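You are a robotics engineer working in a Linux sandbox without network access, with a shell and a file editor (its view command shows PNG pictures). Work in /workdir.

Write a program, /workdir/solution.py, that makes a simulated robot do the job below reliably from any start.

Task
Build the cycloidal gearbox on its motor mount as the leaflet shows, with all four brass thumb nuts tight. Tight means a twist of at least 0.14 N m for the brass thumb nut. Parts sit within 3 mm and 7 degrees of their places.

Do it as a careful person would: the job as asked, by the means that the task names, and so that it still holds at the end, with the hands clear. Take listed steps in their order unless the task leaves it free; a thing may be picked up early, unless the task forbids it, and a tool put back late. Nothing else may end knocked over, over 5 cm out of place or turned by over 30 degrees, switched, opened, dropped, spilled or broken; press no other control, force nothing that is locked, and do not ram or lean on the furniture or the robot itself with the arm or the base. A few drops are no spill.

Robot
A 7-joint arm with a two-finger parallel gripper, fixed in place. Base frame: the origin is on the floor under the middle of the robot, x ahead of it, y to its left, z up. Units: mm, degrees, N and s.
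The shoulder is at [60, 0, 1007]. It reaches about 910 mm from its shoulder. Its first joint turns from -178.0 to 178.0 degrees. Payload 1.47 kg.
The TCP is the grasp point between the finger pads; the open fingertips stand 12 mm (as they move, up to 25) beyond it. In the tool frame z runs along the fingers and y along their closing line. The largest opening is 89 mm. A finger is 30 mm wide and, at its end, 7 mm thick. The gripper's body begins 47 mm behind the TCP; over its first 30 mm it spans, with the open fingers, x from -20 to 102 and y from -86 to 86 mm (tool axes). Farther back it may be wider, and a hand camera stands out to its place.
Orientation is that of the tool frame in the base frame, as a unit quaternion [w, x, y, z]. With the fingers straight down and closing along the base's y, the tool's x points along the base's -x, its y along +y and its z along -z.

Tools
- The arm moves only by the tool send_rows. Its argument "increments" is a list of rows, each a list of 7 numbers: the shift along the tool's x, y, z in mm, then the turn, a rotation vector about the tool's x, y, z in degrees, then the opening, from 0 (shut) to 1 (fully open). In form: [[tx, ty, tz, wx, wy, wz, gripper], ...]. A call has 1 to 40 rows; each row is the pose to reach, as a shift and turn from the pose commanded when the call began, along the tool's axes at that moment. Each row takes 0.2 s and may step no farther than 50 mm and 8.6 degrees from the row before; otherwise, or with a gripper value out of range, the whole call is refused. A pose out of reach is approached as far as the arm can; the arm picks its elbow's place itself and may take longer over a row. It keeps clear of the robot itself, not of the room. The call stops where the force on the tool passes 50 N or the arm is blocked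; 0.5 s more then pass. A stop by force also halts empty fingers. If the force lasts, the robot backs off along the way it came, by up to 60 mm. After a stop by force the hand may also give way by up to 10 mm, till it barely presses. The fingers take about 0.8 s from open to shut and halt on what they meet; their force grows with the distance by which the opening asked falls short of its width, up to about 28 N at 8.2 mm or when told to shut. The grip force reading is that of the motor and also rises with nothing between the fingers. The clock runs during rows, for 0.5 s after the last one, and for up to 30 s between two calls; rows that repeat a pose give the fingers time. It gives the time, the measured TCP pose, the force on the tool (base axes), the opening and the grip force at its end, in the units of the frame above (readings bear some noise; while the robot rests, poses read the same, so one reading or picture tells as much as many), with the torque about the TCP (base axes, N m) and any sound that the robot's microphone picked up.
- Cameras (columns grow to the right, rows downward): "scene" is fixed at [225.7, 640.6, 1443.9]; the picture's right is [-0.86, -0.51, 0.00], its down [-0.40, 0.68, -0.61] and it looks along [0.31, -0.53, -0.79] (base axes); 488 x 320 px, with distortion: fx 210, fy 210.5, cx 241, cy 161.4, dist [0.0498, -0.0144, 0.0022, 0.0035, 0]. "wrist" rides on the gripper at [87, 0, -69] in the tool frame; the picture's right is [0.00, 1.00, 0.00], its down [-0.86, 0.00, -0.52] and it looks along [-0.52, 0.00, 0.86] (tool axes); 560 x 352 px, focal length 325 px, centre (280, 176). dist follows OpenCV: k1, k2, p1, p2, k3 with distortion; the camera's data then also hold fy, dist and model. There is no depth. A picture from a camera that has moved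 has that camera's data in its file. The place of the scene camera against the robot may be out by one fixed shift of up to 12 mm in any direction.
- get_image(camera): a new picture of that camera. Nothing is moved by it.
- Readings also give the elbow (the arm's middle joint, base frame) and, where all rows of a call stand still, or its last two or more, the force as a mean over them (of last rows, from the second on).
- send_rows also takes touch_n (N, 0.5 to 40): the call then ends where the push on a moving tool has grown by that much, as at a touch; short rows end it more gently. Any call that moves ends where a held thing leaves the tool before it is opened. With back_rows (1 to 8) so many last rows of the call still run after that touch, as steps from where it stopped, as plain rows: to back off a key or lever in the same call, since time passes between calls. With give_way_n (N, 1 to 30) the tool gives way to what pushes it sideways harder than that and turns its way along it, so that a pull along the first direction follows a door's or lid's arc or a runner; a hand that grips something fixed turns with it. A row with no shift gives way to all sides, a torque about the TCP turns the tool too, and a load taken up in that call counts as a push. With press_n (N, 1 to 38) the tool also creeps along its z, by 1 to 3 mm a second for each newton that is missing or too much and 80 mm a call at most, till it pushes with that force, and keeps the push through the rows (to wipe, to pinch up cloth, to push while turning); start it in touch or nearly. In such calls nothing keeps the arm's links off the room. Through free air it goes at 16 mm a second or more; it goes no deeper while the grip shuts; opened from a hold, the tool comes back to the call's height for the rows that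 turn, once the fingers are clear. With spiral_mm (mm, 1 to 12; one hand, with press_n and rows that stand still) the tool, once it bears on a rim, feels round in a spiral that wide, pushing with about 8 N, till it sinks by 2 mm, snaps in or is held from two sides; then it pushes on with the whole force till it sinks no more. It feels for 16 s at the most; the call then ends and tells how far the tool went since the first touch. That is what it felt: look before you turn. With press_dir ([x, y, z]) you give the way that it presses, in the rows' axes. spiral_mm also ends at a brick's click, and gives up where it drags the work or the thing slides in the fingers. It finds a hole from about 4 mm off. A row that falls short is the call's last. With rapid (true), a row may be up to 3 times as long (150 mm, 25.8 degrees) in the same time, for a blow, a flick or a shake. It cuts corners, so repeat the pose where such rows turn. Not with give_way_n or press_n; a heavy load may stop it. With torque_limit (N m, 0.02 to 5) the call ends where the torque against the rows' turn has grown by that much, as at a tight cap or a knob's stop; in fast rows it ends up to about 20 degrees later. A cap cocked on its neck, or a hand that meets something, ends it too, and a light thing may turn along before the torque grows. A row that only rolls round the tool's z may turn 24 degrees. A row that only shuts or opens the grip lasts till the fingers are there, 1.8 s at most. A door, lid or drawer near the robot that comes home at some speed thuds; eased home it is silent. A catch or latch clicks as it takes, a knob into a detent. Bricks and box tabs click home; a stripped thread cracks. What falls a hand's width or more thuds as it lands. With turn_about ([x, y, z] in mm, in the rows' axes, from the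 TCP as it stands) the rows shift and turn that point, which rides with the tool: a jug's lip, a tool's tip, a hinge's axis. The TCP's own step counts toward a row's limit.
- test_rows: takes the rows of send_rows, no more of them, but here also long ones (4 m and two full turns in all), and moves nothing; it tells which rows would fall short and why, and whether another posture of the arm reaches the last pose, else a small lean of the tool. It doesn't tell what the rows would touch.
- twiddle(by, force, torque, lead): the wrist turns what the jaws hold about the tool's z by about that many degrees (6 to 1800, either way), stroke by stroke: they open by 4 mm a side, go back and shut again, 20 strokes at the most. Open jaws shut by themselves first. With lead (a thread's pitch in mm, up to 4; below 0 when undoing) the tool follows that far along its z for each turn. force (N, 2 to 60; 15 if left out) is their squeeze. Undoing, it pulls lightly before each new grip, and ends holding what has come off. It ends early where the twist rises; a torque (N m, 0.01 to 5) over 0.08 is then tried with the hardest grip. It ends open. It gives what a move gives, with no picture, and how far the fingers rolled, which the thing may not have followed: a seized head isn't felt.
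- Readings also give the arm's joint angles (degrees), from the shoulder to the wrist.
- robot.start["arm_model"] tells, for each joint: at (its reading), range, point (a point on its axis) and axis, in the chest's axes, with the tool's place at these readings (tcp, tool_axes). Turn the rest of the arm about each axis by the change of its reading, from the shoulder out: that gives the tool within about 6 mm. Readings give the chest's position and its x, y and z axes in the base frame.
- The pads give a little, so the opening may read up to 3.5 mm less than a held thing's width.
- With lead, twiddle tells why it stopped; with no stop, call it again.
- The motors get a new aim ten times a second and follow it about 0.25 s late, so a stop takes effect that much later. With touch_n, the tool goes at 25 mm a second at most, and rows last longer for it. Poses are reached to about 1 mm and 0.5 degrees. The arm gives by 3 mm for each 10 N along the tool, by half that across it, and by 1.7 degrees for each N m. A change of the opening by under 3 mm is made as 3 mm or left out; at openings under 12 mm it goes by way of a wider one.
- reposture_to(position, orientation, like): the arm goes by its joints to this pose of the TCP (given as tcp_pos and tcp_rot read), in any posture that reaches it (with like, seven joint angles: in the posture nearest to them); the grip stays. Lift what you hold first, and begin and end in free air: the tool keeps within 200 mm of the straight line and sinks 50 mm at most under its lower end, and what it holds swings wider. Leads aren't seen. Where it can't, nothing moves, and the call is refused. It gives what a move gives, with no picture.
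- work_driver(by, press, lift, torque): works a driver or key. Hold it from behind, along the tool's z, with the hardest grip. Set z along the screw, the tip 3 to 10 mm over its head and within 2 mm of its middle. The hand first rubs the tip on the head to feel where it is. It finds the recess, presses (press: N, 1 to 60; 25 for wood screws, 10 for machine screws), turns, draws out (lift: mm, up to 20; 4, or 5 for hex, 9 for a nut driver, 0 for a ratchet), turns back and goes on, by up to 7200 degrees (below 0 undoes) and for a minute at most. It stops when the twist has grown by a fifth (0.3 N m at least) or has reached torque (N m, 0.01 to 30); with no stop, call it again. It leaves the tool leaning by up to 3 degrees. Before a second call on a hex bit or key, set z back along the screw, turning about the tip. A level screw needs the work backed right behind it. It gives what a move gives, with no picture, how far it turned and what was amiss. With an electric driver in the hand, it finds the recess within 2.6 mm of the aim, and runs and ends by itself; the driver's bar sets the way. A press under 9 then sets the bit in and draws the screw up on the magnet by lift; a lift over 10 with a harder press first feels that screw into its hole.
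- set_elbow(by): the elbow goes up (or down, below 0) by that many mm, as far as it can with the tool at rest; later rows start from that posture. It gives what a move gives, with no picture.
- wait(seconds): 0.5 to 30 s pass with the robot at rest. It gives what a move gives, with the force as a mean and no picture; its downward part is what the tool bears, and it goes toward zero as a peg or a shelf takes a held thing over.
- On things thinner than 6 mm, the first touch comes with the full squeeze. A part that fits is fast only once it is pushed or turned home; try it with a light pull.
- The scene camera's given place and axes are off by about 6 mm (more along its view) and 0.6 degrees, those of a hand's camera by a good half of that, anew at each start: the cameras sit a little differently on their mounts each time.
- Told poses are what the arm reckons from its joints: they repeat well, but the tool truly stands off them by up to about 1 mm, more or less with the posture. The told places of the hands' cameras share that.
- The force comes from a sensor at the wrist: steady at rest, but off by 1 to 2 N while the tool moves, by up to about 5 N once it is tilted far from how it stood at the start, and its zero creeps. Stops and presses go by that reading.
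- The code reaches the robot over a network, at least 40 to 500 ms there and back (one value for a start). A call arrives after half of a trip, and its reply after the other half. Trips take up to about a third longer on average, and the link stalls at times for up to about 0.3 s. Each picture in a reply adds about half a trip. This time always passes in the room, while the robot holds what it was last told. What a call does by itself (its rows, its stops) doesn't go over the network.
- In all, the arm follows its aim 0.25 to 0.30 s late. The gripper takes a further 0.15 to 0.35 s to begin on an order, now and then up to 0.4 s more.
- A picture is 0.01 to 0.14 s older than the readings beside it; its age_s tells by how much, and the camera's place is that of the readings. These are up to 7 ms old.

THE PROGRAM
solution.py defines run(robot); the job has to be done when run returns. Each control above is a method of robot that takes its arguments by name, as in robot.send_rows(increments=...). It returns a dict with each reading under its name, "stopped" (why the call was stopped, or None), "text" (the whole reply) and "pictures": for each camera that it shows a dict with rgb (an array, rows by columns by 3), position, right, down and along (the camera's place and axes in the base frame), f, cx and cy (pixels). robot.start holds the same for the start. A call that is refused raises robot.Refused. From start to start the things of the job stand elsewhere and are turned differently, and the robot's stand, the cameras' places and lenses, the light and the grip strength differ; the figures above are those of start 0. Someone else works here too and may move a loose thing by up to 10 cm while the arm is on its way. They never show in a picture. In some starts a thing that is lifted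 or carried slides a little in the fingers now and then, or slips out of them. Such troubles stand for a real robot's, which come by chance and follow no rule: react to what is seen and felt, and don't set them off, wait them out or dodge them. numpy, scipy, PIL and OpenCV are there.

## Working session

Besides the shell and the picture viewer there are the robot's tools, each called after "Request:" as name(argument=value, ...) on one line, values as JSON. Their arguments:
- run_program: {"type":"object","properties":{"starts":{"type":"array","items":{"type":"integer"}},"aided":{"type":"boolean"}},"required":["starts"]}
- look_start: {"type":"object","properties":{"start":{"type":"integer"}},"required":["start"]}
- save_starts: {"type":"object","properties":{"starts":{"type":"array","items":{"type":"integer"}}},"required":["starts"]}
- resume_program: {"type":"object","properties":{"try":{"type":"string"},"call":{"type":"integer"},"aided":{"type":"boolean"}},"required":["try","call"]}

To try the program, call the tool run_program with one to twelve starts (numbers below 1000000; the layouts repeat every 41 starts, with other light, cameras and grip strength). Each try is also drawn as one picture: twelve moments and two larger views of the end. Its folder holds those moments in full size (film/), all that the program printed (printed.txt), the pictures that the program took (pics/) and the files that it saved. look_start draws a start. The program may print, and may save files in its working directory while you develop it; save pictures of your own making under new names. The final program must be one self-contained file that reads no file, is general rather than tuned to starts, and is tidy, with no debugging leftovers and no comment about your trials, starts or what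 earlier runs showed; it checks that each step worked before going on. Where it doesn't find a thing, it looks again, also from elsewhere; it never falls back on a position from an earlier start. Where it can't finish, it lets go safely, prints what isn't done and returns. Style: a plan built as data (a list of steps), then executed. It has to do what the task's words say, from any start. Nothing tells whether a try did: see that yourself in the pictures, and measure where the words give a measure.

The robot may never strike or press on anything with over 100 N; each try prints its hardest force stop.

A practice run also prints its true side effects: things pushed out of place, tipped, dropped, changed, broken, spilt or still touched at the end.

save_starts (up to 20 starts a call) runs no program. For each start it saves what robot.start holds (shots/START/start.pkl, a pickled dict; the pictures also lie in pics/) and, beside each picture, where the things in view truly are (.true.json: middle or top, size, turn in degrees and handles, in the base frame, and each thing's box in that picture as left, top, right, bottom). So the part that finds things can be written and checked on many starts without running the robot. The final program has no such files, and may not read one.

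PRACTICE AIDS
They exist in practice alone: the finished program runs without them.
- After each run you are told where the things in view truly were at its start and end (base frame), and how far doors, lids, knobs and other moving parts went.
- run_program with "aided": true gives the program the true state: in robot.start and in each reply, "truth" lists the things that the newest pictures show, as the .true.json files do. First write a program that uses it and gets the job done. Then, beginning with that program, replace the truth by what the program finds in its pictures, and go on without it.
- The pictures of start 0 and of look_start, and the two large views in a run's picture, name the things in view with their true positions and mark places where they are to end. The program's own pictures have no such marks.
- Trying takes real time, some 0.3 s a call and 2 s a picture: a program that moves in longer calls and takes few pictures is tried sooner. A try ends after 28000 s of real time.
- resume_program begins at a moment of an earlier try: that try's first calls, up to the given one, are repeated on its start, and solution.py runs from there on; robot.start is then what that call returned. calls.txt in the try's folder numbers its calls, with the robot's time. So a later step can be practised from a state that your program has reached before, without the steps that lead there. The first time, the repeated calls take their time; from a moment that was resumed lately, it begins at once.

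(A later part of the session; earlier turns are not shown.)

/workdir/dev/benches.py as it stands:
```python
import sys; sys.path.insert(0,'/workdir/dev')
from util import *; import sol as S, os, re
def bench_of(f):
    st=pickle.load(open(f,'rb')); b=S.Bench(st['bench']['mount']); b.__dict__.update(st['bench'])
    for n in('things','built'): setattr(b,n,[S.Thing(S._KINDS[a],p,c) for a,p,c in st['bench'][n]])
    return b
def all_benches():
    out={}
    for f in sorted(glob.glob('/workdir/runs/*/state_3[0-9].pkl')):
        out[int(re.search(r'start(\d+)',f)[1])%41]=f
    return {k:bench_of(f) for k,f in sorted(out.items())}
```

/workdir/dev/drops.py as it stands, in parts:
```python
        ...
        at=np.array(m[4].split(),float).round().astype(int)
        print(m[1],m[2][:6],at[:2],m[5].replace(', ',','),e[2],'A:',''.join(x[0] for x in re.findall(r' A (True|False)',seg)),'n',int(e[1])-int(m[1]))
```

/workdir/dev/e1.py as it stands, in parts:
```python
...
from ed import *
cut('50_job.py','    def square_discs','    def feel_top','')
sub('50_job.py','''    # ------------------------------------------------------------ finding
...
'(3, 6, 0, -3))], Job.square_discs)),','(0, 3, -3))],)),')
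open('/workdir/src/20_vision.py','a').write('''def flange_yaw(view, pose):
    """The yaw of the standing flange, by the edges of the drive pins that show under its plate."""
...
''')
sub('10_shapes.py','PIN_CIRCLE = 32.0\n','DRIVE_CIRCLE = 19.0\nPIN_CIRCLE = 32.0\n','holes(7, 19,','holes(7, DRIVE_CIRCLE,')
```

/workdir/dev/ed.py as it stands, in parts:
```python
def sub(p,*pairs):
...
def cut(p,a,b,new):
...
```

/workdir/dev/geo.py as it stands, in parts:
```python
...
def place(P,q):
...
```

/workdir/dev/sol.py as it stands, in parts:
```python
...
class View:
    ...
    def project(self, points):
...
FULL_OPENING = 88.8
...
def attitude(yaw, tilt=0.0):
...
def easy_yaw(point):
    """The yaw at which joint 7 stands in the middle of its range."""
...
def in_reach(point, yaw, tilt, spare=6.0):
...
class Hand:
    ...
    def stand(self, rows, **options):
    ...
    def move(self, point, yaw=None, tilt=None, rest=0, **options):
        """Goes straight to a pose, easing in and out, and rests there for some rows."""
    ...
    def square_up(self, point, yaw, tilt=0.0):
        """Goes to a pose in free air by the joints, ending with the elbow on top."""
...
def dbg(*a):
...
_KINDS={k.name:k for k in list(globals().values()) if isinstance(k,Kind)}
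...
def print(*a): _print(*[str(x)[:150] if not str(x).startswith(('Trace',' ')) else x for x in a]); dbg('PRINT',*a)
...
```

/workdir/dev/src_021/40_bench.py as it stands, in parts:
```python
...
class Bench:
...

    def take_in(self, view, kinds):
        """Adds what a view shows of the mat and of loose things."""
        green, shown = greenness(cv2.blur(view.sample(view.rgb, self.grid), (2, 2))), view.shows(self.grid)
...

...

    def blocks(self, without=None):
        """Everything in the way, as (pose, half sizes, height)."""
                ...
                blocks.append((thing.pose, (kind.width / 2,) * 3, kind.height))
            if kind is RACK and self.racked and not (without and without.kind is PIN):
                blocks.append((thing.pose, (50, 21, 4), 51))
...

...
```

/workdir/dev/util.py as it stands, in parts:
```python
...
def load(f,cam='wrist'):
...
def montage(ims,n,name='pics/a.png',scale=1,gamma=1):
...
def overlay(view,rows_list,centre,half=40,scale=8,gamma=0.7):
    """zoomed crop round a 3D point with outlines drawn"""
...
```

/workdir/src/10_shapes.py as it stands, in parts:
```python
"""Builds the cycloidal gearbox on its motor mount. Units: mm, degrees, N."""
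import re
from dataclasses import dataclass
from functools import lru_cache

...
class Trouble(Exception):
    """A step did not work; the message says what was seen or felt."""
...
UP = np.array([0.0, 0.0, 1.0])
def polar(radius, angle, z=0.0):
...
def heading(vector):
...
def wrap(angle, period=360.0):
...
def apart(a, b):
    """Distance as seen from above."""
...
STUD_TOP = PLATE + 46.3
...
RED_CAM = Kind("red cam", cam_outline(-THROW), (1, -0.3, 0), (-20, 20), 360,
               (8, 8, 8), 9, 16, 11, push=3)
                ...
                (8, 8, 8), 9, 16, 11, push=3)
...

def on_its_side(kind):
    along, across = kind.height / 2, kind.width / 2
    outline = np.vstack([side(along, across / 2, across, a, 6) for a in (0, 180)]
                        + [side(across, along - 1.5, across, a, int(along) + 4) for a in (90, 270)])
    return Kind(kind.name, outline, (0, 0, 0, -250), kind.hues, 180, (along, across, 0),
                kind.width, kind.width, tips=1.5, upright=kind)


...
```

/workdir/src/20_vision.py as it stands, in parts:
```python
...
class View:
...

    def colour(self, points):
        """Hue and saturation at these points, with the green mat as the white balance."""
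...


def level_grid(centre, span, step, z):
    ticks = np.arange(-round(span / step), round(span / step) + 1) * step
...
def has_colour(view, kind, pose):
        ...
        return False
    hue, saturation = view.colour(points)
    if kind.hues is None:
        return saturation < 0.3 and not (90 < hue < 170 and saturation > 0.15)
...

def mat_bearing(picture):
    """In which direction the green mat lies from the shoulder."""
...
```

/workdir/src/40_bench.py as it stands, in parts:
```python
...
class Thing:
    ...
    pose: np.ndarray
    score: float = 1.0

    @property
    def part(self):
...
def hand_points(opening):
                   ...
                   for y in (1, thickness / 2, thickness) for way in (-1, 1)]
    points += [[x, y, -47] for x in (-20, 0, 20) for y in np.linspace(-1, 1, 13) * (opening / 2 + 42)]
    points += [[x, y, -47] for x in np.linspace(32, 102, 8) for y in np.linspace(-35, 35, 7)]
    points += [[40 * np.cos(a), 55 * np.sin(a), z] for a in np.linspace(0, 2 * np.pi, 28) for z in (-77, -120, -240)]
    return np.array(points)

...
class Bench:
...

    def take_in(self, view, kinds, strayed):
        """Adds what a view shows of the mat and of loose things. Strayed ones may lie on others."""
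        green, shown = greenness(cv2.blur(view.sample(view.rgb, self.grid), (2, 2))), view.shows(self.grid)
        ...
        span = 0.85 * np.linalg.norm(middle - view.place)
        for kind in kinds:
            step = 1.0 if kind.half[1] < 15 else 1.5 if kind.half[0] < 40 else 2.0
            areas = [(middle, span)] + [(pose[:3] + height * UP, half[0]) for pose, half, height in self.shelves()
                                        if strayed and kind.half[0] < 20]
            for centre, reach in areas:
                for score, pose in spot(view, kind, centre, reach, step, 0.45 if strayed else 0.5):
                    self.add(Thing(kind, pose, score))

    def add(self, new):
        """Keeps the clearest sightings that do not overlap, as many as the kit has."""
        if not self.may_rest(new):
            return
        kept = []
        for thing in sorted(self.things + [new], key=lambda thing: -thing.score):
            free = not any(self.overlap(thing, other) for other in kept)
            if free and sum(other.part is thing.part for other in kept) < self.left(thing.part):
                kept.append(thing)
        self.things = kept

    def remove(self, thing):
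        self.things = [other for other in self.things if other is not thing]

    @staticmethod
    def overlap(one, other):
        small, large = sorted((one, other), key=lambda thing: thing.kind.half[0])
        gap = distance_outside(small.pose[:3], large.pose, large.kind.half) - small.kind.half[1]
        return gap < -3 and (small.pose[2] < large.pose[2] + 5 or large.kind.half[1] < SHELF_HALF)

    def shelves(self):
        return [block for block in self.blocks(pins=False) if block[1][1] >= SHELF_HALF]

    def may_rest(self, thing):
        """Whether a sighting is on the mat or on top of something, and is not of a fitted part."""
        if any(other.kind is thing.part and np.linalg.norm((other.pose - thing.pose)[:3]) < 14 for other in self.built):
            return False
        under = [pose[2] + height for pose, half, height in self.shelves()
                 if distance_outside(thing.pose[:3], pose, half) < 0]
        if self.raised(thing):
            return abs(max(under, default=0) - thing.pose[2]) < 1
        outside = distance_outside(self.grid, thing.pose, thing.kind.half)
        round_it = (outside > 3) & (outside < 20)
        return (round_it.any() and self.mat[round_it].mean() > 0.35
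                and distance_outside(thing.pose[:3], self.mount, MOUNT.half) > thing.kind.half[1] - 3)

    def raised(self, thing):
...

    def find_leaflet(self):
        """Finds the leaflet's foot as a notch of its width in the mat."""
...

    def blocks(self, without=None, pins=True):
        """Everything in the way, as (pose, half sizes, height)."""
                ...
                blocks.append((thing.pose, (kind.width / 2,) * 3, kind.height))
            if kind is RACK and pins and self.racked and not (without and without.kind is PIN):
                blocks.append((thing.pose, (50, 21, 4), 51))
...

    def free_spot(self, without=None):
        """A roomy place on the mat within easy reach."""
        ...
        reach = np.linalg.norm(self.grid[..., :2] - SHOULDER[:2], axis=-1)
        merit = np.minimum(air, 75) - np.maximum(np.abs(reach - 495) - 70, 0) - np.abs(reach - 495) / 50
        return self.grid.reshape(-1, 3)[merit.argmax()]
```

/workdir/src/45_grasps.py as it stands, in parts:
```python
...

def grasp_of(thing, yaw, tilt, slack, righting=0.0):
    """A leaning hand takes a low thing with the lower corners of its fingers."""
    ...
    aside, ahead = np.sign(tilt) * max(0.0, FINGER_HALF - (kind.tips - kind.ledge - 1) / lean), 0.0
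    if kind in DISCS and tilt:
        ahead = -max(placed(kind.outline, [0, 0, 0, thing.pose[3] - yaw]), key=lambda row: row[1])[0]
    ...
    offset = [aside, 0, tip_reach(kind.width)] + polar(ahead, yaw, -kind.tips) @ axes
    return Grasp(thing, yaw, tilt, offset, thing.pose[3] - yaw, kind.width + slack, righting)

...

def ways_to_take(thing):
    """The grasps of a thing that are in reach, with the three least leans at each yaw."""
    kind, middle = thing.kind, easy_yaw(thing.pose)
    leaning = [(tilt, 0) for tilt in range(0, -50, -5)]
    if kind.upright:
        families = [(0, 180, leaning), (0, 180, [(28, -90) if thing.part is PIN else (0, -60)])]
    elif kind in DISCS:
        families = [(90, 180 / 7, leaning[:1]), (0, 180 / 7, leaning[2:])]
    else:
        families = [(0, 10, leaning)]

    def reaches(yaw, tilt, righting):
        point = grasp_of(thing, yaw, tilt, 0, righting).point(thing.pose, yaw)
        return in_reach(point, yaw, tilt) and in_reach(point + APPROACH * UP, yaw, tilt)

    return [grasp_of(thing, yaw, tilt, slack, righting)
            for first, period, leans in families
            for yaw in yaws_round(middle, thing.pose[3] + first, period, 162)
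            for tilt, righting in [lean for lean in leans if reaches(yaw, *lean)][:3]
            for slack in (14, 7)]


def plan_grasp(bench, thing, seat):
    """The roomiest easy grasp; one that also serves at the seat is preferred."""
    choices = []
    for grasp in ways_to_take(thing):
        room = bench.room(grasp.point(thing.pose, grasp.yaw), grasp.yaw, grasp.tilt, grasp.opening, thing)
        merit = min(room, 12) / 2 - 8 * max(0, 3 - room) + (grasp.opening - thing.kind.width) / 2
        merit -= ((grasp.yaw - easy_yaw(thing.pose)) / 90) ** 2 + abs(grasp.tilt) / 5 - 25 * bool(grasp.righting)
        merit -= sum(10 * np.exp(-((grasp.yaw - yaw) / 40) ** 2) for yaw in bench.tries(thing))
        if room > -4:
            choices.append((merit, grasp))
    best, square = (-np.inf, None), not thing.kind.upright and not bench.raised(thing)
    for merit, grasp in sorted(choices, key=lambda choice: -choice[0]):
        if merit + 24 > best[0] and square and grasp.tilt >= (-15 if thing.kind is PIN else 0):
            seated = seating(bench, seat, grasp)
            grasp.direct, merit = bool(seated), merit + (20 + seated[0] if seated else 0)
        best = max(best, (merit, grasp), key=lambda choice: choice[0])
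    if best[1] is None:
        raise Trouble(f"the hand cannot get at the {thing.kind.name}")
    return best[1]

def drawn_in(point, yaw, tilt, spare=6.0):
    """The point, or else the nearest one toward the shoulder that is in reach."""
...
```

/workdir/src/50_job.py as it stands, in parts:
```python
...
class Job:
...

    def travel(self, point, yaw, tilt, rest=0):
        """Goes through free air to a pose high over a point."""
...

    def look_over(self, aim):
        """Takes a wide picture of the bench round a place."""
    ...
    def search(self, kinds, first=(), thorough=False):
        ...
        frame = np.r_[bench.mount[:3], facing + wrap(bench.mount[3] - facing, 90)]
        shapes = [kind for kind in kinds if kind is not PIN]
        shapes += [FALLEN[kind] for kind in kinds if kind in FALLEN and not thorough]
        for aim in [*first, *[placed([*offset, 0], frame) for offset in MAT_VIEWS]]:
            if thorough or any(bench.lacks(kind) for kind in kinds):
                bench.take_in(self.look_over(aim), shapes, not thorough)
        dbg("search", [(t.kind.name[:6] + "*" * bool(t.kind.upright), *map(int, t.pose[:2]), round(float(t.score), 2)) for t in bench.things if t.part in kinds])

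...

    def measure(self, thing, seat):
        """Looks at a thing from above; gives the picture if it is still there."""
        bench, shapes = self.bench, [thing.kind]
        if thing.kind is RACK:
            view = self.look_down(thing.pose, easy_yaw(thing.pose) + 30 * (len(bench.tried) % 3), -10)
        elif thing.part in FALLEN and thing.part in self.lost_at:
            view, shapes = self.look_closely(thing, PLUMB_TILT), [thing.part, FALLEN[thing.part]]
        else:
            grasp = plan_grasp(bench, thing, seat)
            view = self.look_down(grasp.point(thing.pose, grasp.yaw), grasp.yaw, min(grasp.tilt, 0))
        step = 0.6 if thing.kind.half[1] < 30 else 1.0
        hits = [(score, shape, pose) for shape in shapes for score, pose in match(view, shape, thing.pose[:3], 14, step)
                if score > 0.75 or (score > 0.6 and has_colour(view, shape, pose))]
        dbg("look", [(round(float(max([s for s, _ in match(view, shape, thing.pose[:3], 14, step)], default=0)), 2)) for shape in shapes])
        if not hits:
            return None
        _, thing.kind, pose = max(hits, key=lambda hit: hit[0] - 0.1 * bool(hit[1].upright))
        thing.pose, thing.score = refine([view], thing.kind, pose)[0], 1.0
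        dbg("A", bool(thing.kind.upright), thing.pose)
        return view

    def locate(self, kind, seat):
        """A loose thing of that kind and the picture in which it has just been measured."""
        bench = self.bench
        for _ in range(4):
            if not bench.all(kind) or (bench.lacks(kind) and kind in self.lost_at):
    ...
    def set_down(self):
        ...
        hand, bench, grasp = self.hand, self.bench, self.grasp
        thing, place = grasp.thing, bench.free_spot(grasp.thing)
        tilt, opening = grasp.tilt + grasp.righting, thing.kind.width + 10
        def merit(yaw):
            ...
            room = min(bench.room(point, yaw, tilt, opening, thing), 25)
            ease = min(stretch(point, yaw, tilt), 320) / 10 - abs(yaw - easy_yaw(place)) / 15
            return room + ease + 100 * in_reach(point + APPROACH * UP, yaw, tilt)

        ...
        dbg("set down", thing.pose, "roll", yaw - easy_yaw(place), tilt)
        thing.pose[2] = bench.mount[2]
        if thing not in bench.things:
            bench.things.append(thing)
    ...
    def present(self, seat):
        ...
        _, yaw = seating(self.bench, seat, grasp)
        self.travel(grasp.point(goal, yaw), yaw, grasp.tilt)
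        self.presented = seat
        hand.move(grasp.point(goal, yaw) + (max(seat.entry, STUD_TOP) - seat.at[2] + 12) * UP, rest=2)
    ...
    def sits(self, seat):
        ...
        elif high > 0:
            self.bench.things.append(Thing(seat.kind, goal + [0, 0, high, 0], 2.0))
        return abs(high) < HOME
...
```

View /workdir/pics/a.png

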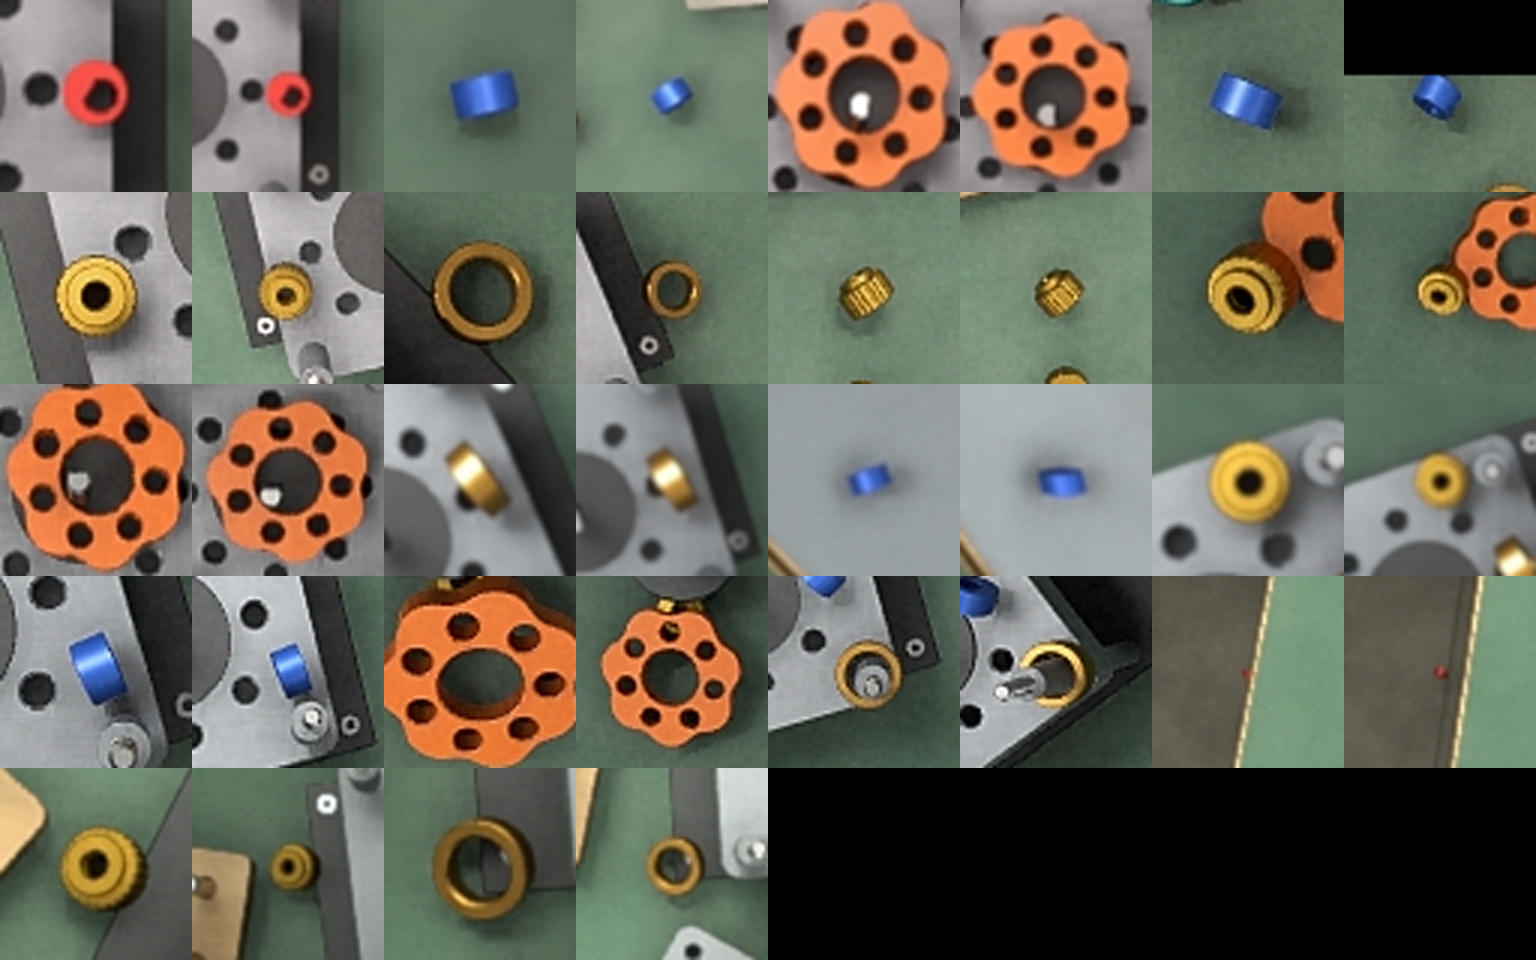

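```bash
cd /workdir && python3 - <<'E'
import sys; sys.path.insert(0,'dev')
from ed import *
cut('10_shapes.py','def on_its_side','DISCS =','''def on_its_side(kind):
    return replace(kind, half=(kind.height / 2, kind.width / 2, 0), height=kind.width, tips=1.5, upright=kind)


FALLEN = {kind: on_its_side(kind) for kind in (RED_CAM, BLUE_CAM, BUSH, NUT, PIN)}
''')
sub('10_shapes.py','from dataclasses import dataclass','from dataclasses import dataclass, replace')
cut('20_vision.py','    def colour(self','def level_grid','''    def rays(self, pixels):
        """The lines of sight through pixels, scaled to fall by one unit."""
        flat = (pixels - self.middle) / self.focal
        flat /= 1 + self.bulge * (flat ** 2).sum(-1, keepdims=True)
        rays = np.c_[flat, np.ones(len(flat))] @ self.axes.T
        return rays / np.maximum(-rays[:, 2:], 0.05)

    def balanced(self):
        """The picture with the green mat as its white balance."""
        pixels = self.rgb[::4, ::4].reshape(-1, 3)
        mat = pixels[(greenness(pixels) > 0.12) & (pixels[:, 1] > 35)]
        return np.float32(self.rgb * (MAT_COLOUR / np.median(mat, 0) if len(mat) > 200 else 1 / 128))


''')
sub('20_vision.py','''    hue, saturation = view.colour(points)
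''','''    rgb = np.median(view.sample(view.balanced(), points), 0)
    hue, saturation, _ = cv2.cvtColor(rgb[None, None], cv2.COLOR_RGB2HSV)[0, 0]
''',
'''def mat_bearing''','''def patches(view, kind):
    """The patches of a kind's colour that are wholly in view, each as the lines of sight round it."""
    rgb = cv2.GaussianBlur(view.balanced(), (0, 0), 0.7)
    hue, saturation, value = np.moveaxis(cv2.cvtColor(rgb, cv2.COLOR_RGB2HSV), -1, 0)
    if kind.hues is None:
        mask = greenness(128 * rgb) < 0.13
    else:
        mask = (np.abs(wrap(hue - np.mean(kind.hues))) < 0.4 * np.ptp(kind.hues)) & (saturation > 0.45) & (value > 0.25)
    mask = cv2.morphologyEx(mask.astype(np.uint8), cv2.MORPH_CLOSE, np.ones((3, 3)))
    borders = [border[:, 0] for border in cv2.findContours(mask, cv2.RETR_LIST, cv2.CHAIN_APPROX_NONE)[0]
               if cv2.contourArea(border, True) < -20]
    return [view.rays(border) for border in borders if view.clear[border[:, 1], border[:, 0]].all()]


def mat_bearing''')
cut('40_bench.py','        for kind in kinds:\n            step = 1.0','    def add(','''        for kind in kinds:
            step = 1.0 if kind.half[1] < 15 else 1.5 if kind.half[0] < 40 else 2.0
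            for score, pose in spot(view, kind, middle, span, step, 0.5) if kind is not PIN else ():
                self.add(Thing(kind, pose, score))

    def strays(self, view, kind):
        """What may be parts of a kind by colour and size, however and on whatever they lie."""
        found, (thin, wide) = [], sorted((kind.width, kind.height))
        for rays in patches(view, kind) if kind in (*FALLEN, *DISCS) else ():
            heights = self.mount[2] + np.arange(STUD_TOP + thin, 0, -1.0)
            line = view.place + (view.place[2] - heights)[:, None] * rays.mean(0)
            floors = self.floor(line)
            floor = floors[np.argmax(heights <= floors + thin / 2)]
            border = view.place + (view.place[2] - floor - 0.8 * thin) * rays
            centre, sides, angle = cv2.minAreaRect(np.float32(border[:, :2]))
            misfit = max(wide - 1 - max(sides), max(sides) - np.hypot(wide, thin) - 1, 2 * (thin - 2.5 - min(sides)), 0)
            lying = kind in FALLEN and min(sides) < 0.82 * max(sides)
            yaw = angle + 90 * ((sides[0] > sides[1]) != (kind is PIN))
            if misfit < 0.2 * wide and (kind is not PIN or min(sides) < 2 * thin):
                found.append(Thing(FALLEN[kind] if lying else kind, np.r_[centre, floor, yaw], 0.7 - misfit / wide, False))
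        return found

''')
cut('40_bench.py','    @staticmethod\n    def overlap','    def find_leaflet','''    @staticmethod
    def overlap(one, other):
        small, large = sorted((one, other), key=lambda thing: thing.kind.half[0])
        gap = distance_outside(small.pose[:3], large.pose, large.kind.half) - small.kind.half[1]
        return gap < -4 and (abs(small.pose[2] - large.pose[2]) < 5 or large.kind.half[1] < SHELF_HALF)

    def floor(self, points):
        """The height at which a part would come to rest at each of these places."""
        return np.max([np.where(distance_outside(points, pose, half) < 0, pose[2] + height, self.mount[2])
                       for pose, half, height in self.blocks() if half[1] >= SHELF_HALF], 0)

    def may_rest(self, thing):
        """Whether a sighting is on the mat or on top of something, and is not of a fitted part."""
        if any(other.kind is thing.part and apart(other.pose, thing.pose) < 9 for other in self.built):
            return False
        if self.floor(thing.pose[:3]) > self.mount[2] + 30 or thing.pose[2] > self.mount[2]:
            return not thing.square
        outside = distance_outside(self.grid, thing.pose, thing.kind.half)
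        round_it = (outside > 3) & (outside < 20)
        return round_it.any() and self.mat[round_it].mean() > 0.35

''')
sub('40_bench.py','''    def take_in(self, view, kinds, strayed):
        """Adds what a view shows of the mat and of loose things. Strayed ones may lie on others."""''','''    def take_in(self, view, kinds):
        """Adds what a view shows of the mat and of things that stand on it."""''',
'def blocks(self, without=None, pins=True):','def blocks(self, without=None):',
'if kind is RACK and pins and self.racked and not','if kind is RACK and self.racked and not',
'''    score: float = 1.0
''','''    score: float = 1.0
    square: bool = True      # whether it is known to stand level
''',
'''    points += [[x, y, -47] for x in (-20, 0, 20) for y in np.linspace(-1, 1, 13) * (opening / 2 + 42)]
    points += [[x, y, -47] for x in np.linspace(32, 102, 8) for y in np.linspace(-35, 35, 7)]
    points += [[40 * np.cos(a), 55 * np.sin(a), z] for a in np.linspace(0, 2 * np.pi, 28) for z in (-77, -120, -240)]
''','''    points += [[x, y, z] for x, z in ((-20, -67), (-20, -57), (-20, -47), (-7, -47), (7, -47), (20, -47))
               for y in np.linspace(-1, 1, 17) * (opening / 2 + 42)]
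    points += [[x, y, -47] for x in np.linspace(32, 102, 8) for y in np.linspace(-35, 35, 8)]
    points += [polar(1, angle, z) * [40, 55, 1] for angle in range(0, 360, 10)
               for z in (-77, -87, -97, -107, -120, -140, -240)]
''',
'''    def free_spot(self, without=None):''','''    def free_spot(self, near, without):''',
'''np.abs(reach - 495) / 50
''','''np.abs(reach - 495) / 50
        merit -= np.linalg.norm(self.grid[..., :2] - near[:2], axis=-1) / 20
''')
cut('45_grasps.py','def ways_to_take','def drawn_in','''def ways_to_take(thing):
    """All grasps of a thing that are in reach."""
    kind, middle = thing.kind, easy_yaw(thing.pose)
    leaning = [(tilt, 0) for tilt in range(0, -50, -5)]
    if kind.upright:
        families = [(0, 180, leaning), (0, 180, [(28, -90) if thing.part is PIN else (0, -60)])]
    elif kind in DISCS and thing.square:
        families = [(90, 180 / 7, leaning[:1]), (0, 180 / 7, leaning[2:])]
    else:
        families = [(0, 10, leaning + [(8, 0), (16, 0)])]
    for first, period, leans in families:
        for yaw in yaws_round(middle, thing.pose[3] + first, period, 162):
            for tilt, righting in leans:
                grasp = grasp_of(thing, yaw, tilt, righting)
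                point = grasp.point(thing.pose, yaw)
                if in_reach(point, yaw, tilt) and in_reach(point + APPROACH * UP, yaw, tilt):
                    yield from (replace(grasp, opening=kind.width + slack) for slack in (14, 7))


def plan_grasp(bench, thing, seat):
    """The roomiest easy grasp; one that also serves at the seat is preferred."""
    def ease(grasp):
        tried = sum(np.exp(-((grasp.yaw - yaw) / 40) ** 2) for yaw in bench.tries(thing))
        return (grasp.opening / 2 - ((grasp.yaw - easy_yaw(thing.pose)) / 90) ** 2 - abs(grasp.tilt) / 5
                + 25 * bool(grasp.righting) - 10 * tried)

    best = -np.inf, None
    for grasp in sorted(ways_to_take(thing), key=ease, reverse=True):
        level = thing.square and (-15 if thing.kind is PIN else 0) <= grasp.tilt <= 0
        if ease(grasp) + 6 + 24 * level <= best[0]:
            continue
        room = bench.room(grasp.point(thing.pose, grasp.yaw), grasp.yaw, grasp.tilt, grasp.opening, thing)
        merit = ease(grasp) + min(room, 12) / 2 - 8 * max(0, 3 - room)
        if level and merit + 24 > best[0]:
            seated = seating(bench, seat, grasp)
            grasp.direct, merit = bool(seated), merit + (20 + seated[0] if seated else 0)
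        if room > -4 and merit > best[0]:
            best = merit, grasp
    if best[1] is None:
        raise Trouble(f"the hand cannot get at the {thing.kind.name}")
    return best[1]


''')
sub('45_grasps.py','def grasp_of(thing, yaw, tilt, slack, righting=0.0):','def grasp_of(thing, yaw, tilt, righting):',
'thing.pose[3] - yaw, kind.width + slack, righting)','thing.pose[3] - yaw, kind.width, righting)',
'if kind in DISCS and tilt:','if kind in DISCS and thing.square and tilt:')
cut('50_job.py','    def travel','    def look_over','''    def is_free(self, start, end):
        """Whether the hand, and what it holds, pass well clear of everything between two poses."""
        bench, grasp = self.bench, self.grasp
        for *point, yaw, tilt in np.linspace(start, end, 2 + int(np.abs(end - start).max() / 12)):
            if not grasp:
                room = bench.room(point, yaw, tilt, FULL_OPENING) - 30
            else:
                foot, kind = point + attitude(yaw, tilt) @ grasp.offset, grasp.thing.kind
                underside = level_grid(foot, 1.4 * max(kind.half), 6, foot[2]).reshape(-1, 3)
                room = min(bench.room(point, yaw, tilt, kind.width, grasp.thing), bench.clearance(underside, grasp.thing))
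            if room < 14:
                return False
        return True

    def travel(self, point, yaw, tilt, rest=0):
        """Goes through free air to a pose over a point. A part is carried low, so that it cannot fall far."""
        hand = self.hand
        for z in np.arange(hand.at[2], hand.at[2] + 280, 8) if self.grasp else TRAVEL_HEIGHTS:
            start = np.r_[drawn_in(np.r_[hand.at[:2], max(z, hand.at[2])], hand.yaw, hand.tilt), hand.yaw, hand.tilt]
            end = np.r_[drawn_in(np.r_[point[:2], max(z, point[2])], yaw, tilt), yaw, tilt]
            poses = [start] + route(start, end)
            if all(map(self.is_free, poses, poses[1:])):
                break
        for pose in poses if start[2] > hand.at[2] + 5 else poses[1:]:
            hand.move(pose[:3], *pose[3:], rest=rest if pose is end else 0)
            if abs(hand.joints[2]) > (60 if self.grasp else 25):
                self.raise_elbow()

    def raise_elbow(self):
        hand = self.hand
        high = drawn_in(np.r_[hand.at[:2], max(hand.at[2], TRAVEL_HEIGHTS[0] + 30 * hand.holding)], hand.yaw, hand.tilt)
        if high[2] > hand.at[2] + 5:
            hand.move(high)
        with suppress(self.robot.Refused):
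            hand.square_up(high, hand.yaw, hand.tilt)
        hand.stand(2)

''')
sub('10_shapes.py','import re\n','import re\nfrom contextlib import suppress\n')
sub('50_job.py','''        shapes = [kind for kind in kinds if kind is not PIN]
        shapes += [FALLEN[kind] for kind in kinds if kind in FALLEN and not thorough]
''','',
'''                bench.take_in(self.look_over(aim), shapes, not thorough)
''','''                view = self.look_over(aim)
                bench.take_in(view, kinds)
                for thing in [] if thorough else bench.strays(view, *kinds):
                    bench.add(thing)
''',
'bench.free_spot(grasp.thing)','bench.free_spot(hand.at, grasp.thing)',
'''- abs(yaw - easy_yaw(place)) / 15
''','''- abs(yaw - easy_yaw(place)) / 15 - abs(yaw - hand.yaw) / 20
''',
'''        self.travel(grasp.point(goal, yaw), yaw, grasp.tilt)
''','''        if apart(hand.at, goal) > 160:
            self.travel(grasp.point(goal, yaw) + polar(125, heading(hand.at - goal[:3])), yaw, grasp.tilt)
        self.travel(grasp.point(goal, yaw), yaw, grasp.tilt)
''','goal + [0, 0, high, 0], 2.0))','goal + [0, 0, high, 0], 2.0, False))')
cut('50_job.py','    def measure','    def locate','''    def measure(self, thing, seat):
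        """Looks at a thing from above; gives the picture if it is still there."""
        bench, kind = self.bench, thing.part
        if kind is RACK:
            view = self.look_down(thing.pose, easy_yaw(thing.pose) + 30 * (len(bench.tried) % 3), -10)
        elif thing.square:
            grasp = plan_grasp(bench, thing, seat)
            view = self.look_down(grasp.point(thing.pose, grasp.yaw), grasp.yaw, min(grasp.tilt, 0))
        else:
            view = self.look_closely(thing, PLUMB_TILT)
        for score, pose in match(view, kind, thing.pose[:3], 14, 0.6 if kind.half[1] < 30 else 1.0)[:1]:
            dbg("look", score)
            if score > 0.75 or (score > (0.6 if thing.square else 0.7) and has_colour(view, kind, pose)):
                thing.kind, thing.pose, thing.score = kind, refine([view], kind, pose)[0], 1.0
                thing.square = pose[2] < bench.mount[2] + 1
                dbg("A", "Up", thing.pose)
                return view
        for stray in [] if thing.square else bench.strays(view, kind):
            if stray.score > 0.6 and apart(stray.pose, thing.pose) < 25:
                thing.kind, thing.pose, thing.score = stray.kind, stray.pose, 1.0
                dbg("A", "Lying" if thing.kind.upright else "Skew", thing.pose, stray.score)
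                return view
        return None

''')
sub('50_job.py','''        thing.pose[2] = bench.mount[2]
''','''        thing.pose[2], thing.square = bench.mount[2], thing.square or thing.kind in DISCS
''')
sub('40_bench.py','''        if not self.may_rest(new):
''','''        new.score -= 0.04 * len(self.tries(new))
        if not self.may_rest(new):
''')
E
sed -i "s/r' A (True|False)'/r' A (Up|Lying|Skew)'/" dev/drops.py
./build.sh dev/t_drop.py; cat > dev/e2.py <<'E'
import sys; sys.path.insert(0,'/workdir/dev')
from benches import *
D=pickle.load(open(f'dev/strays_{sys.argv[1]}.pkl','rb'))
for i,d in enumerate(D):
    c=np.array(d['true']['centre']); b=bench_of(sorted(glob.glob(f"runs/{d['run']}/state_3?.pkl"))[0]); K=S._KINDS[d['kind']]
    if d['true']['tilt'] in(0,180) and c[2]<750: continue
    out=[]; false=[]
    for n,p,t in d['pics']:
        v=S.View({**p,'rgb':cv2.imdecode(p['rgb'],1)},d['lens'],88.8); F=b.strays(v,K)
        hit=[f for f in F if S.apart(f.pose,c)<20]
        if v.shows(c[None])[0]: out.append(' '.join(f"{'L' if f.kind.upright else 'S'}{f.score:.2f}/{S.apart(f.pose,c):.0f}/{f.pose[2]-740:.0f}" for f in hit) or '-')
        for f in F:
            if f not in hit and b.may_rest(f):
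                near=min(t,key=lambda x:S.apart(x['centre'],f.pose)); dd=S.apart(near['centre'],f.pose)
                if not(dd<8 and ('nut' in near['name'] or 'bush' in near['name'])): false.append(f"{near['name'][-8:]}{dd:.0f}:{f.score:.2f}")
    print(i,d['kind'],c,d['true']['tilt'],'|',', '.join(out),'| false',*false)
E
python3 dev/e2.py 024
```

```text
0 red cam [447. 382. 804.] 0 | L0.70/1/60, S0.70/1/60 | false
2 blue cam [419. 549. 748.] 90 | S0.67/2/0, L0.70/3/0, L0.70/2/0, L0.70/2/0, S0.70/4/0, L0.70/1/0 | false
4 orange disc [421. 419. 806.] 0 | S0.68/0/60, S0.65/1/60, S0.69/1/60, S0.65/2/60, S0.70/1/60 | false
8 blue cam [ 473. -313.  748.] 90 | L0.70/1/1, L0.60/3/1, L0.70/1/1, L0.70/2/1, -, L0.70/1/1 | false
9 thumb nut [ 477. -106.  807.] 180 | S0.70/1/61, S0.68/2/61 | false humb nut51:0.70 ring pin113:0.70
11 bronze bush [ 466. -227.  747.] 15 | S0.70/1/1, S0.70/1/1 | false humb nut52:0.64 ring pin88:0.70 ring pin113:0.58 ring pin1:0.55 ring pin2:0.58 ring pin2:0.54
13 thumb nut [491. -15. 750.] 90 | S0.66/1/1, L0.70/1/1, S0.67/2/1, S0.64/1/1, L0.70/1/1, L0.70/3/1 | false humb nut52:0.70 nze bush9:0.63 humb nut51:0.70 ring pin112:0.70 nze bush9:0.62 nze bush9:0.68 humb nut50:0.70
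17 thumb nut [ 516. -167.  751.] 148 | L0.70/2/1, L0.70/2/1 | false blue cam66:0.70 nze bush68:0.70
18 orange disc [603. -19. 806.] 0 | S0.70/0/61, S0.65/2/61, S0.69/0/61, S0.63/1/61, S0.70/1/61 | false
20 bronze bush [ 539. -188.  812.] 94 | -, L0.61/1/60, S0.70/4/60, L0.70/5/60, -, S0.58/4/60, L0.70/4/60, - | false red cam110:0.59 ring pin1:0.65 ring pin1:0.58 ring pin97:0.60 blue cam57:0.60 ring pin1:0.61 humb nut62:0.59 blue cam56:0.54 red cam108:0.54 ring pin99:0.59 t flange94:0.63 ring pin99:0.54 t flange96:0.60 ring pin3:0.53 ring pin2:0.52
21 blue cam [ 354. -567.  748.] 90 | L0.70/2/0, L0.70/1/0 | false
22 thumb nut [ 578. -171.  807.] 180 | S0.64/1/60, S0.68/0/60 | false t flange96:0.70 bed disc120:0.70
26 blue cam [533. 266. 808.] 90 | L0.70/1/61, L0.70/2/61, L0.70/1/61, S0.70/2/61, L0.70/2/61, L0.70/1/61, L0.70/1/61 | false
27 orange disc [651. 251. 753.] 164 | S0.67/0/1, S0.70/2/1 | false
28 bronze bush [521. 254. 804.] 0 | S0.70/2/61, S0.68/5/61, S0.69/6/61, S0.70/4/61, S0.65/5/61 | false nze bush93:0.59 bed disc82:0.55 ring pin1:0.53 ring pin1:0.58 ring pin0:0.53 ring pin1:0.58 t flange28:0.57 bed disc82:0.59 t flange29:0.61 bed disc82:0.70 bed disc82:0.61 t flange29:0.55 bed disc82:0.65 t flange28:0.54 bed disc83:0.70 bed disc82:0.66 t flange28:0.60
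30 red cam [242. 955.   8.] 90 | -, -, -, -, -, -, - | false
33 thumb nut [548. 444. 750.] 161 | S0.70/2/0, S0.70/2/0 | false nze bush82:0.70Traceback (most recent call last):
  File "/workdir/dev/e2.py", line 14, in <module>
    near=min(t,key=lambda x:S.apart(x['centre'],f.pose)); dd=S.apart(near['centre'],f.pose)
ValueError: min() iterable argument is empty
```

```bash
cd /workdir && cat > dev/e3.py <<'E'
import sys; sys.path.insert(0,'/workdir/dev')
from benches import *
D=pickle.load(open(f'dev/strays_{sys.argv[1]}.pkl','rb')); ims=[]
for i in [int(x) for x in sys.argv[2].split(',')]:
    d=D[i]; c=np.array(d['true']['centre']); b=bench_of(sorted(glob.glob(f"runs/{d['run']}/state_3?.pkl"))[0]); K=S._KINDS[d['kind']]; seen=[]
    for n,p,t in d['pics']:
        v=S.View({**p,'rgb':cv2.imdecode(p['rgb'],1)},d['lens'],88.8); hsv=cv2.cvtColor(v.balanced(),cv2.COLOR_RGB2HSV)
        for f in b.strays(v,K):
            if b.may_rest(f) and not any(S.apart(f.pose,q)<15 for q in seen) and not any(S.apart(f.pose,q.pose)<6 for q in b.things):
                seen.append(f.pose); im=overlay(v,[],f.pose[:3]+[0,0,7],half=30,scale=2,gamma=1)
                g=v.sample(hsv,S.level_grid(f.pose,8,1,f.pose[2]+7)).reshape(-1,3); g=g[(g[:,1]>0.4)&(g[:,0]<90)]
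                cv2.putText(im,f"{i} {f.score:.2f}",(2,12),0,0.4,(255,255,255))
                if len(g): cv2.putText(im,f"{np.median(g[:,0]):.0f} {np.median(g[:,1]):.2f}",(2,114),0,0.4,(255,255,255))
                ims.append(im)
montage(ims[:44],11)
E
python3 dev/e3.py 024 9,11,13,17,20,22,28,33,35
```

```text
(no output)
```

View /workdir/pics/a.png

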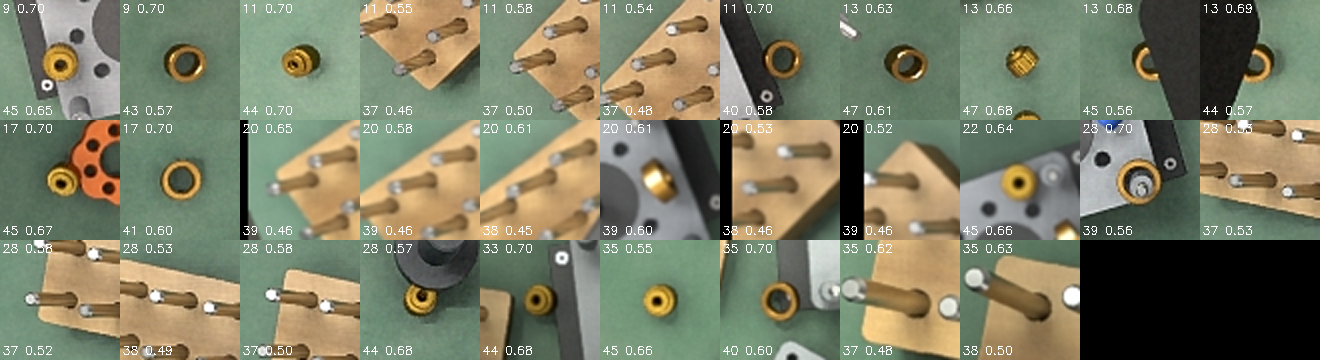

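```bash
cd /workdir && python3 - <<'E'
import sys; sys.path.insert(0,'dev')
from ed import *
cut('20_vision.py','    if kind.hues is None:\n        mask =','def mat_bearing','''    if kind.hues is None:
        masks = [greenness(128 * rgb) < 0.13]
    else:
        tinted = (np.abs(wrap(hue - np.mean(kind.hues))) < 0.4 * np.ptp(kind.hues)) & (value > 0.25)
        masks = [tinted & (saturation > least) for least in (0.3, 0.57)]
    borders = []
    for mask in masks:
        mask = cv2.morphologyEx(mask.astype(np.uint8), cv2.MORPH_CLOSE, np.ones((3, 3)))
        borders += [border[:, 0] for border in cv2.findContours(mask, cv2.RETR_LIST, cv2.CHAIN_APPROX_NONE)[0]
                    if cv2.contourArea(border, True) < -20]
    return [view.rays(border) for border in borders if view.clear[border[:, 1], border[:, 0]].all()]


''')
sub('50_job.py','''        for stray in [] if thing.square else bench.strays(view, kind):
            if stray.score > 0.6 and''','''        for stray in [] if thing.square else bench.strays(view, kind):
            if stray.score > 0.62 and''')
sub('40_bench.py','''        return found
''','''        return sorted(found, key=lambda thing: -thing.score)
''')
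s=open('dev/e2.py').read()
s=s.replace("near=min(t,key","near=min(t or [dict(centre=[0,0],name='')],key").replace("if not(dd<8 and ('nut' in near['name'] or 'bush' in near['name']))","if not any(S.apart(f.pose,q.pose)<8 for q in b.things if q.kind in(S.NUT,S.BUSH))").replace("""f"{near['name'][-8:]}{dd:.0f}:{f.score:.2f}\"""","""f"{f.pose[0]:.0f},{f.pose[1]:.0f}:{f.score:.2f}\"""")
open('dev/e2.py','w').write(s)
E
./build.sh dev/t_drop.py; python3 dev/e2.py 024 | cut -c1-250;  python3 dev/e3.py 024 9,11,13,17,20,22,28,33,35,4,18,2,8,26,30,21
```

```text
0 red cam [447. 382. 804.] 0 | S0.70/1/60 S0.70/2/60, S0.70/1/60 S0.70/1/60 | false
2 blue cam [419. 549. 748.] 90 | S0.70/2/0 L0.63/1/0, L0.70/3/0 L0.70/2/0, L0.70/2/0 L0.69/2/0, L0.70/2/0 L0.66/1/0, L0.70/4/0 L0.68/4/0, L0.70/1/0 L0.70/1/0 | false
4 orange disc [421. 419. 806.] 0 | S0.70/0/60 S0.67/0/60, S0.68/1/60 S0.63/2/60, S0.70/0/60 S0.67/1/60, S0.67/3/60 S0.61/3/60, S0.69/1/60 S0.68/1/60 | false
8 blue cam [ 473. -313.  748.] 90 | L0.70/2/1 L0.69/1/1, L0.67/2/1 L0.55/2/1, L0.70/2/1 L0.65/1/1, L0.70/2/1, -, L0.70/1/1 | false
9 thumb nut [ 477. -106.  807.] 180 | S0.70/1/61 S0.60/2/61, S0.70/2/61 S0.65/2/61 | false 425,-313:0.69 424,-312:0.66 424,-312:0.57 574,43:0.51 584,15:0.51
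11 bronze bush [ 466. -227.  747.] 15 | S0.70/1/1, S0.70/1/1 S0.70/1/1 | false 504,143:0.70 504,142:0.70
13 thumb nut [491. -15. 750.] 90 | S0.70/1/1 S0.57/1/1, L0.70/0/1, S0.70/1/1 L0.63/1/1, S0.70/1/1 S0.58/1/1, L0.70/1/1 L0.66/1/1, S0.70/1/1 L0.65/4/1 | false 392,-293:0.70 391,-294:0.56 390,-298:0.65 390,-292:0.70 389,-294:0.52 388,-299:0.65 389,-303
17 thumb nut [ 516. -167.  751.] 148 | L0.70/2/1 L0.69/1/1, L0.70/2/1 L0.70/2/1 | false 600,-160:0.70 599,-160:0.70 598,-162:0.70 598,-162:0.70
18 orange disc [603. -19. 806.] 0 | S0.69/0/61 S0.69/2/61, S0.67/2/61 S0.62/1/61, S0.70/2/61 S0.68/1/61, S0.66/2/61 S0.61/1/61, S0.70/1/61 S0.68/1/61 | false
20 bronze bush [ 539. -188.  812.] 94 | -, L0.67/1/60, S0.70/5/60 S0.59/5/60, S0.69/4/60 L0.66/4/60, -, S0.67/4/60 S0.52/3/60, L0.70/5/60 S0.55/2/60, - | false
21 blue cam [ 354. -567.  748.] 90 | L0.70/2/0 L0.70/2/0, L0.70/2/0 L0.62/2/0 | false
22 thumb nut [ 578. -171.  807.] 180 | S0.70/1/60 S0.57/1/60, S0.70/0/60 S0.60/0/60 | false
26 blue cam [533. 266. 808.] 90 | L0.70/1/61 L0.67/1/61, L0.70/2/61 L0.66/2/61, L0.70/1/61 L0.70/1/61, S0.70/1/61, S0.70/1/61 L0.70/2/61, L0.70/1/61, L0.70/1/61 | false
27 orange disc [651. 251. 753.] 164 | S0.70/1/1 S0.67/0/1, S0.70/2/1 S0.70/1/1 | false
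28 bronze bush [521. 254. 804.] 0 | S0.70/1/61, S0.70/3/61 L0.61/7/61, S0.70/3/61 L0.59/10/61, S0.70/4/61 S0.60/5/61, S0.69/3/61 L0.65/7/61 | false 675,256:0.62 676,256:0.66 676,256:0.62 677,253:0.55 675,256:0.58 675,256:0.70 677,254:0.55
30 red cam [242. 955.   8.] 90 | -, -, -, -, -, -, - | false
33 thumb nut [548. 444. 750.] 161 | S0.70/2/0 S0.64/3/0, S0.70/1/0 S0.69/2/0 | false 456,537:0.60
35 bronze bush [514. 397. 749.] 23 | S0.70/2/0 S0.60/2/0, S0.70/1/0 S0.69/1/0 | false 387,456:0.60
```

View /workdir/pics/a.png

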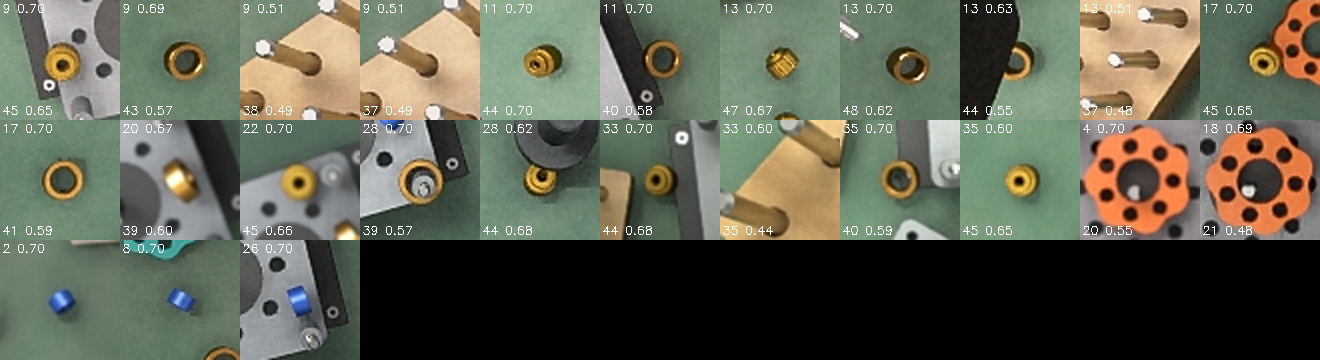

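```bash
cd /workdir && python3 - <<'E'
import sys; sys.path.insert(0,'/workdir/dev')
from benches import *
D=pickle.load(open('dev/strays_024.pkl','rb')); d=D[20]; c=np.array(d['true']['centre']); n,p,t=d['pics'][0]
v=S.View({**p,'rgb':cv2.imdecode(p['rgb'],1)},d['lens'],88.8); hsv=cv2.cvtColor(cv2.GaussianBlur(v.balanced(),(0,0),0.7),cv2.COLOR_RGB2HSV)
x,y=v.project(c[None])[0].round().astype(int); print(v.focal/np.linalg.norm(v.place-c))
for k,s in((0,1),(1,100)): print((hsv[y-14:y+15:2,x-14:x+15:2,k]*s).astype(int))
for r in S.patches(v,S.BUSH):
    b=v.place+(v.place[2]-812)*r
    if S.apart(b.mean(0),c)<20: print(cv2.minAreaRect(np.float32(b[:,:2])))
E
```

```text
0.923479937439762
[[178 182 182 185 182 180 181 179 182 181 180 170 150 154 144]
 [178 182 182 176 164 117 114 172 182 181 180 169 160 148 163]
 [180 180 175 130  49  39  38  56 167 180 183 170 178 151 143]
 [183 182 155  41  38  39  41  45  73 166 183 180 175 138 144]
 [184 181 136  40  39  42  47  56  65 100 169 174 174 150 144]
 [182 180 158  47  45  52  68  78  64  60 147 178 182 165 143]
 [180 180 162  59  59  80  89  71  53  46  71 179 182 175 149]
 [178 179 167  62  60  73  59  47  43  40  44 164 181 178 159]
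 [179 180 174  60  44  46  43  41  40  39  39  91 179 176 159]
 [175 176 175 157  43  39  39  39  39  39  39  52 169 182 167]
 [166 176 179 177 172  73  40  38  39  39  39  47 161 177 181]
 [163 178 182 180 181 174 101  41  38  39  42  84 172 174 171]
 [165 180 181 179 178 181 180 128  59  73 141 175 182 182 178]
 [169 175 182 183 182 182 183 183 180 177 181 185 185 185 185]
 [172 179 182 184 183 183 182 184 183 183 181 185 181 182 184]]
[[ 7  7  7  7  6  6  6  6  7  7  6  6  7  6  5]
 [ 7  7  7  6  5  3  3  5  6  6  6  6  5  5  6]
 [ 7  7  6  3 12 31 30  7  5  6  6  5  3  5  5]
 [ 7  6  4 19 50 64 56 33  8  4  6  5  3  2  4]
 [ 7  6  3 30 61 58 41 25 17  5  5  6  5  3  4]
 [ 7  7  4 21 41 30 17 13 18 14  4  6  6  5  3]
 [ 6  6  5 15 21 12 10 16 29 34  6  6  6  5  5]
 [ 6  6  5 14 17 14 21 40 54 54 19  5  6  6  5]
 [ 6  6  5  7 29 33 48 63 67 60 38  4  6  6  5]
 [ 6  6  6  4 16 38 52 64 66 64 51 12  6  6  6]
 [ 5  6  6  6  5  4 25 51 65 68 56 17  4  6  6]
 [ 5  6  6  6  7  6  3 23 50 48 25  5  6  7  7]
 [ 5  6  7  7  7  7  6  3  8  6  4  5  7  7  6]
 [ 5  6  7  7  7  7  7  7  6  6  7  7  7  7  7]
 [ 5  6  6  7  7  7  7  7  7  7  7  7  7  7  7]]
((533.6484375, -187.4545135498047), (10.727779388427734, 12.535569190979004), 8.74631404876709)
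((547.2798461914062, -185.6735382080078), (5.7083539962768555, 8.652339935302734), 15.892407417297363)
((533.7962646484375, -188.410888671875), (6.49009370803833, 6.552031517028809), 72.39559936523438)
```

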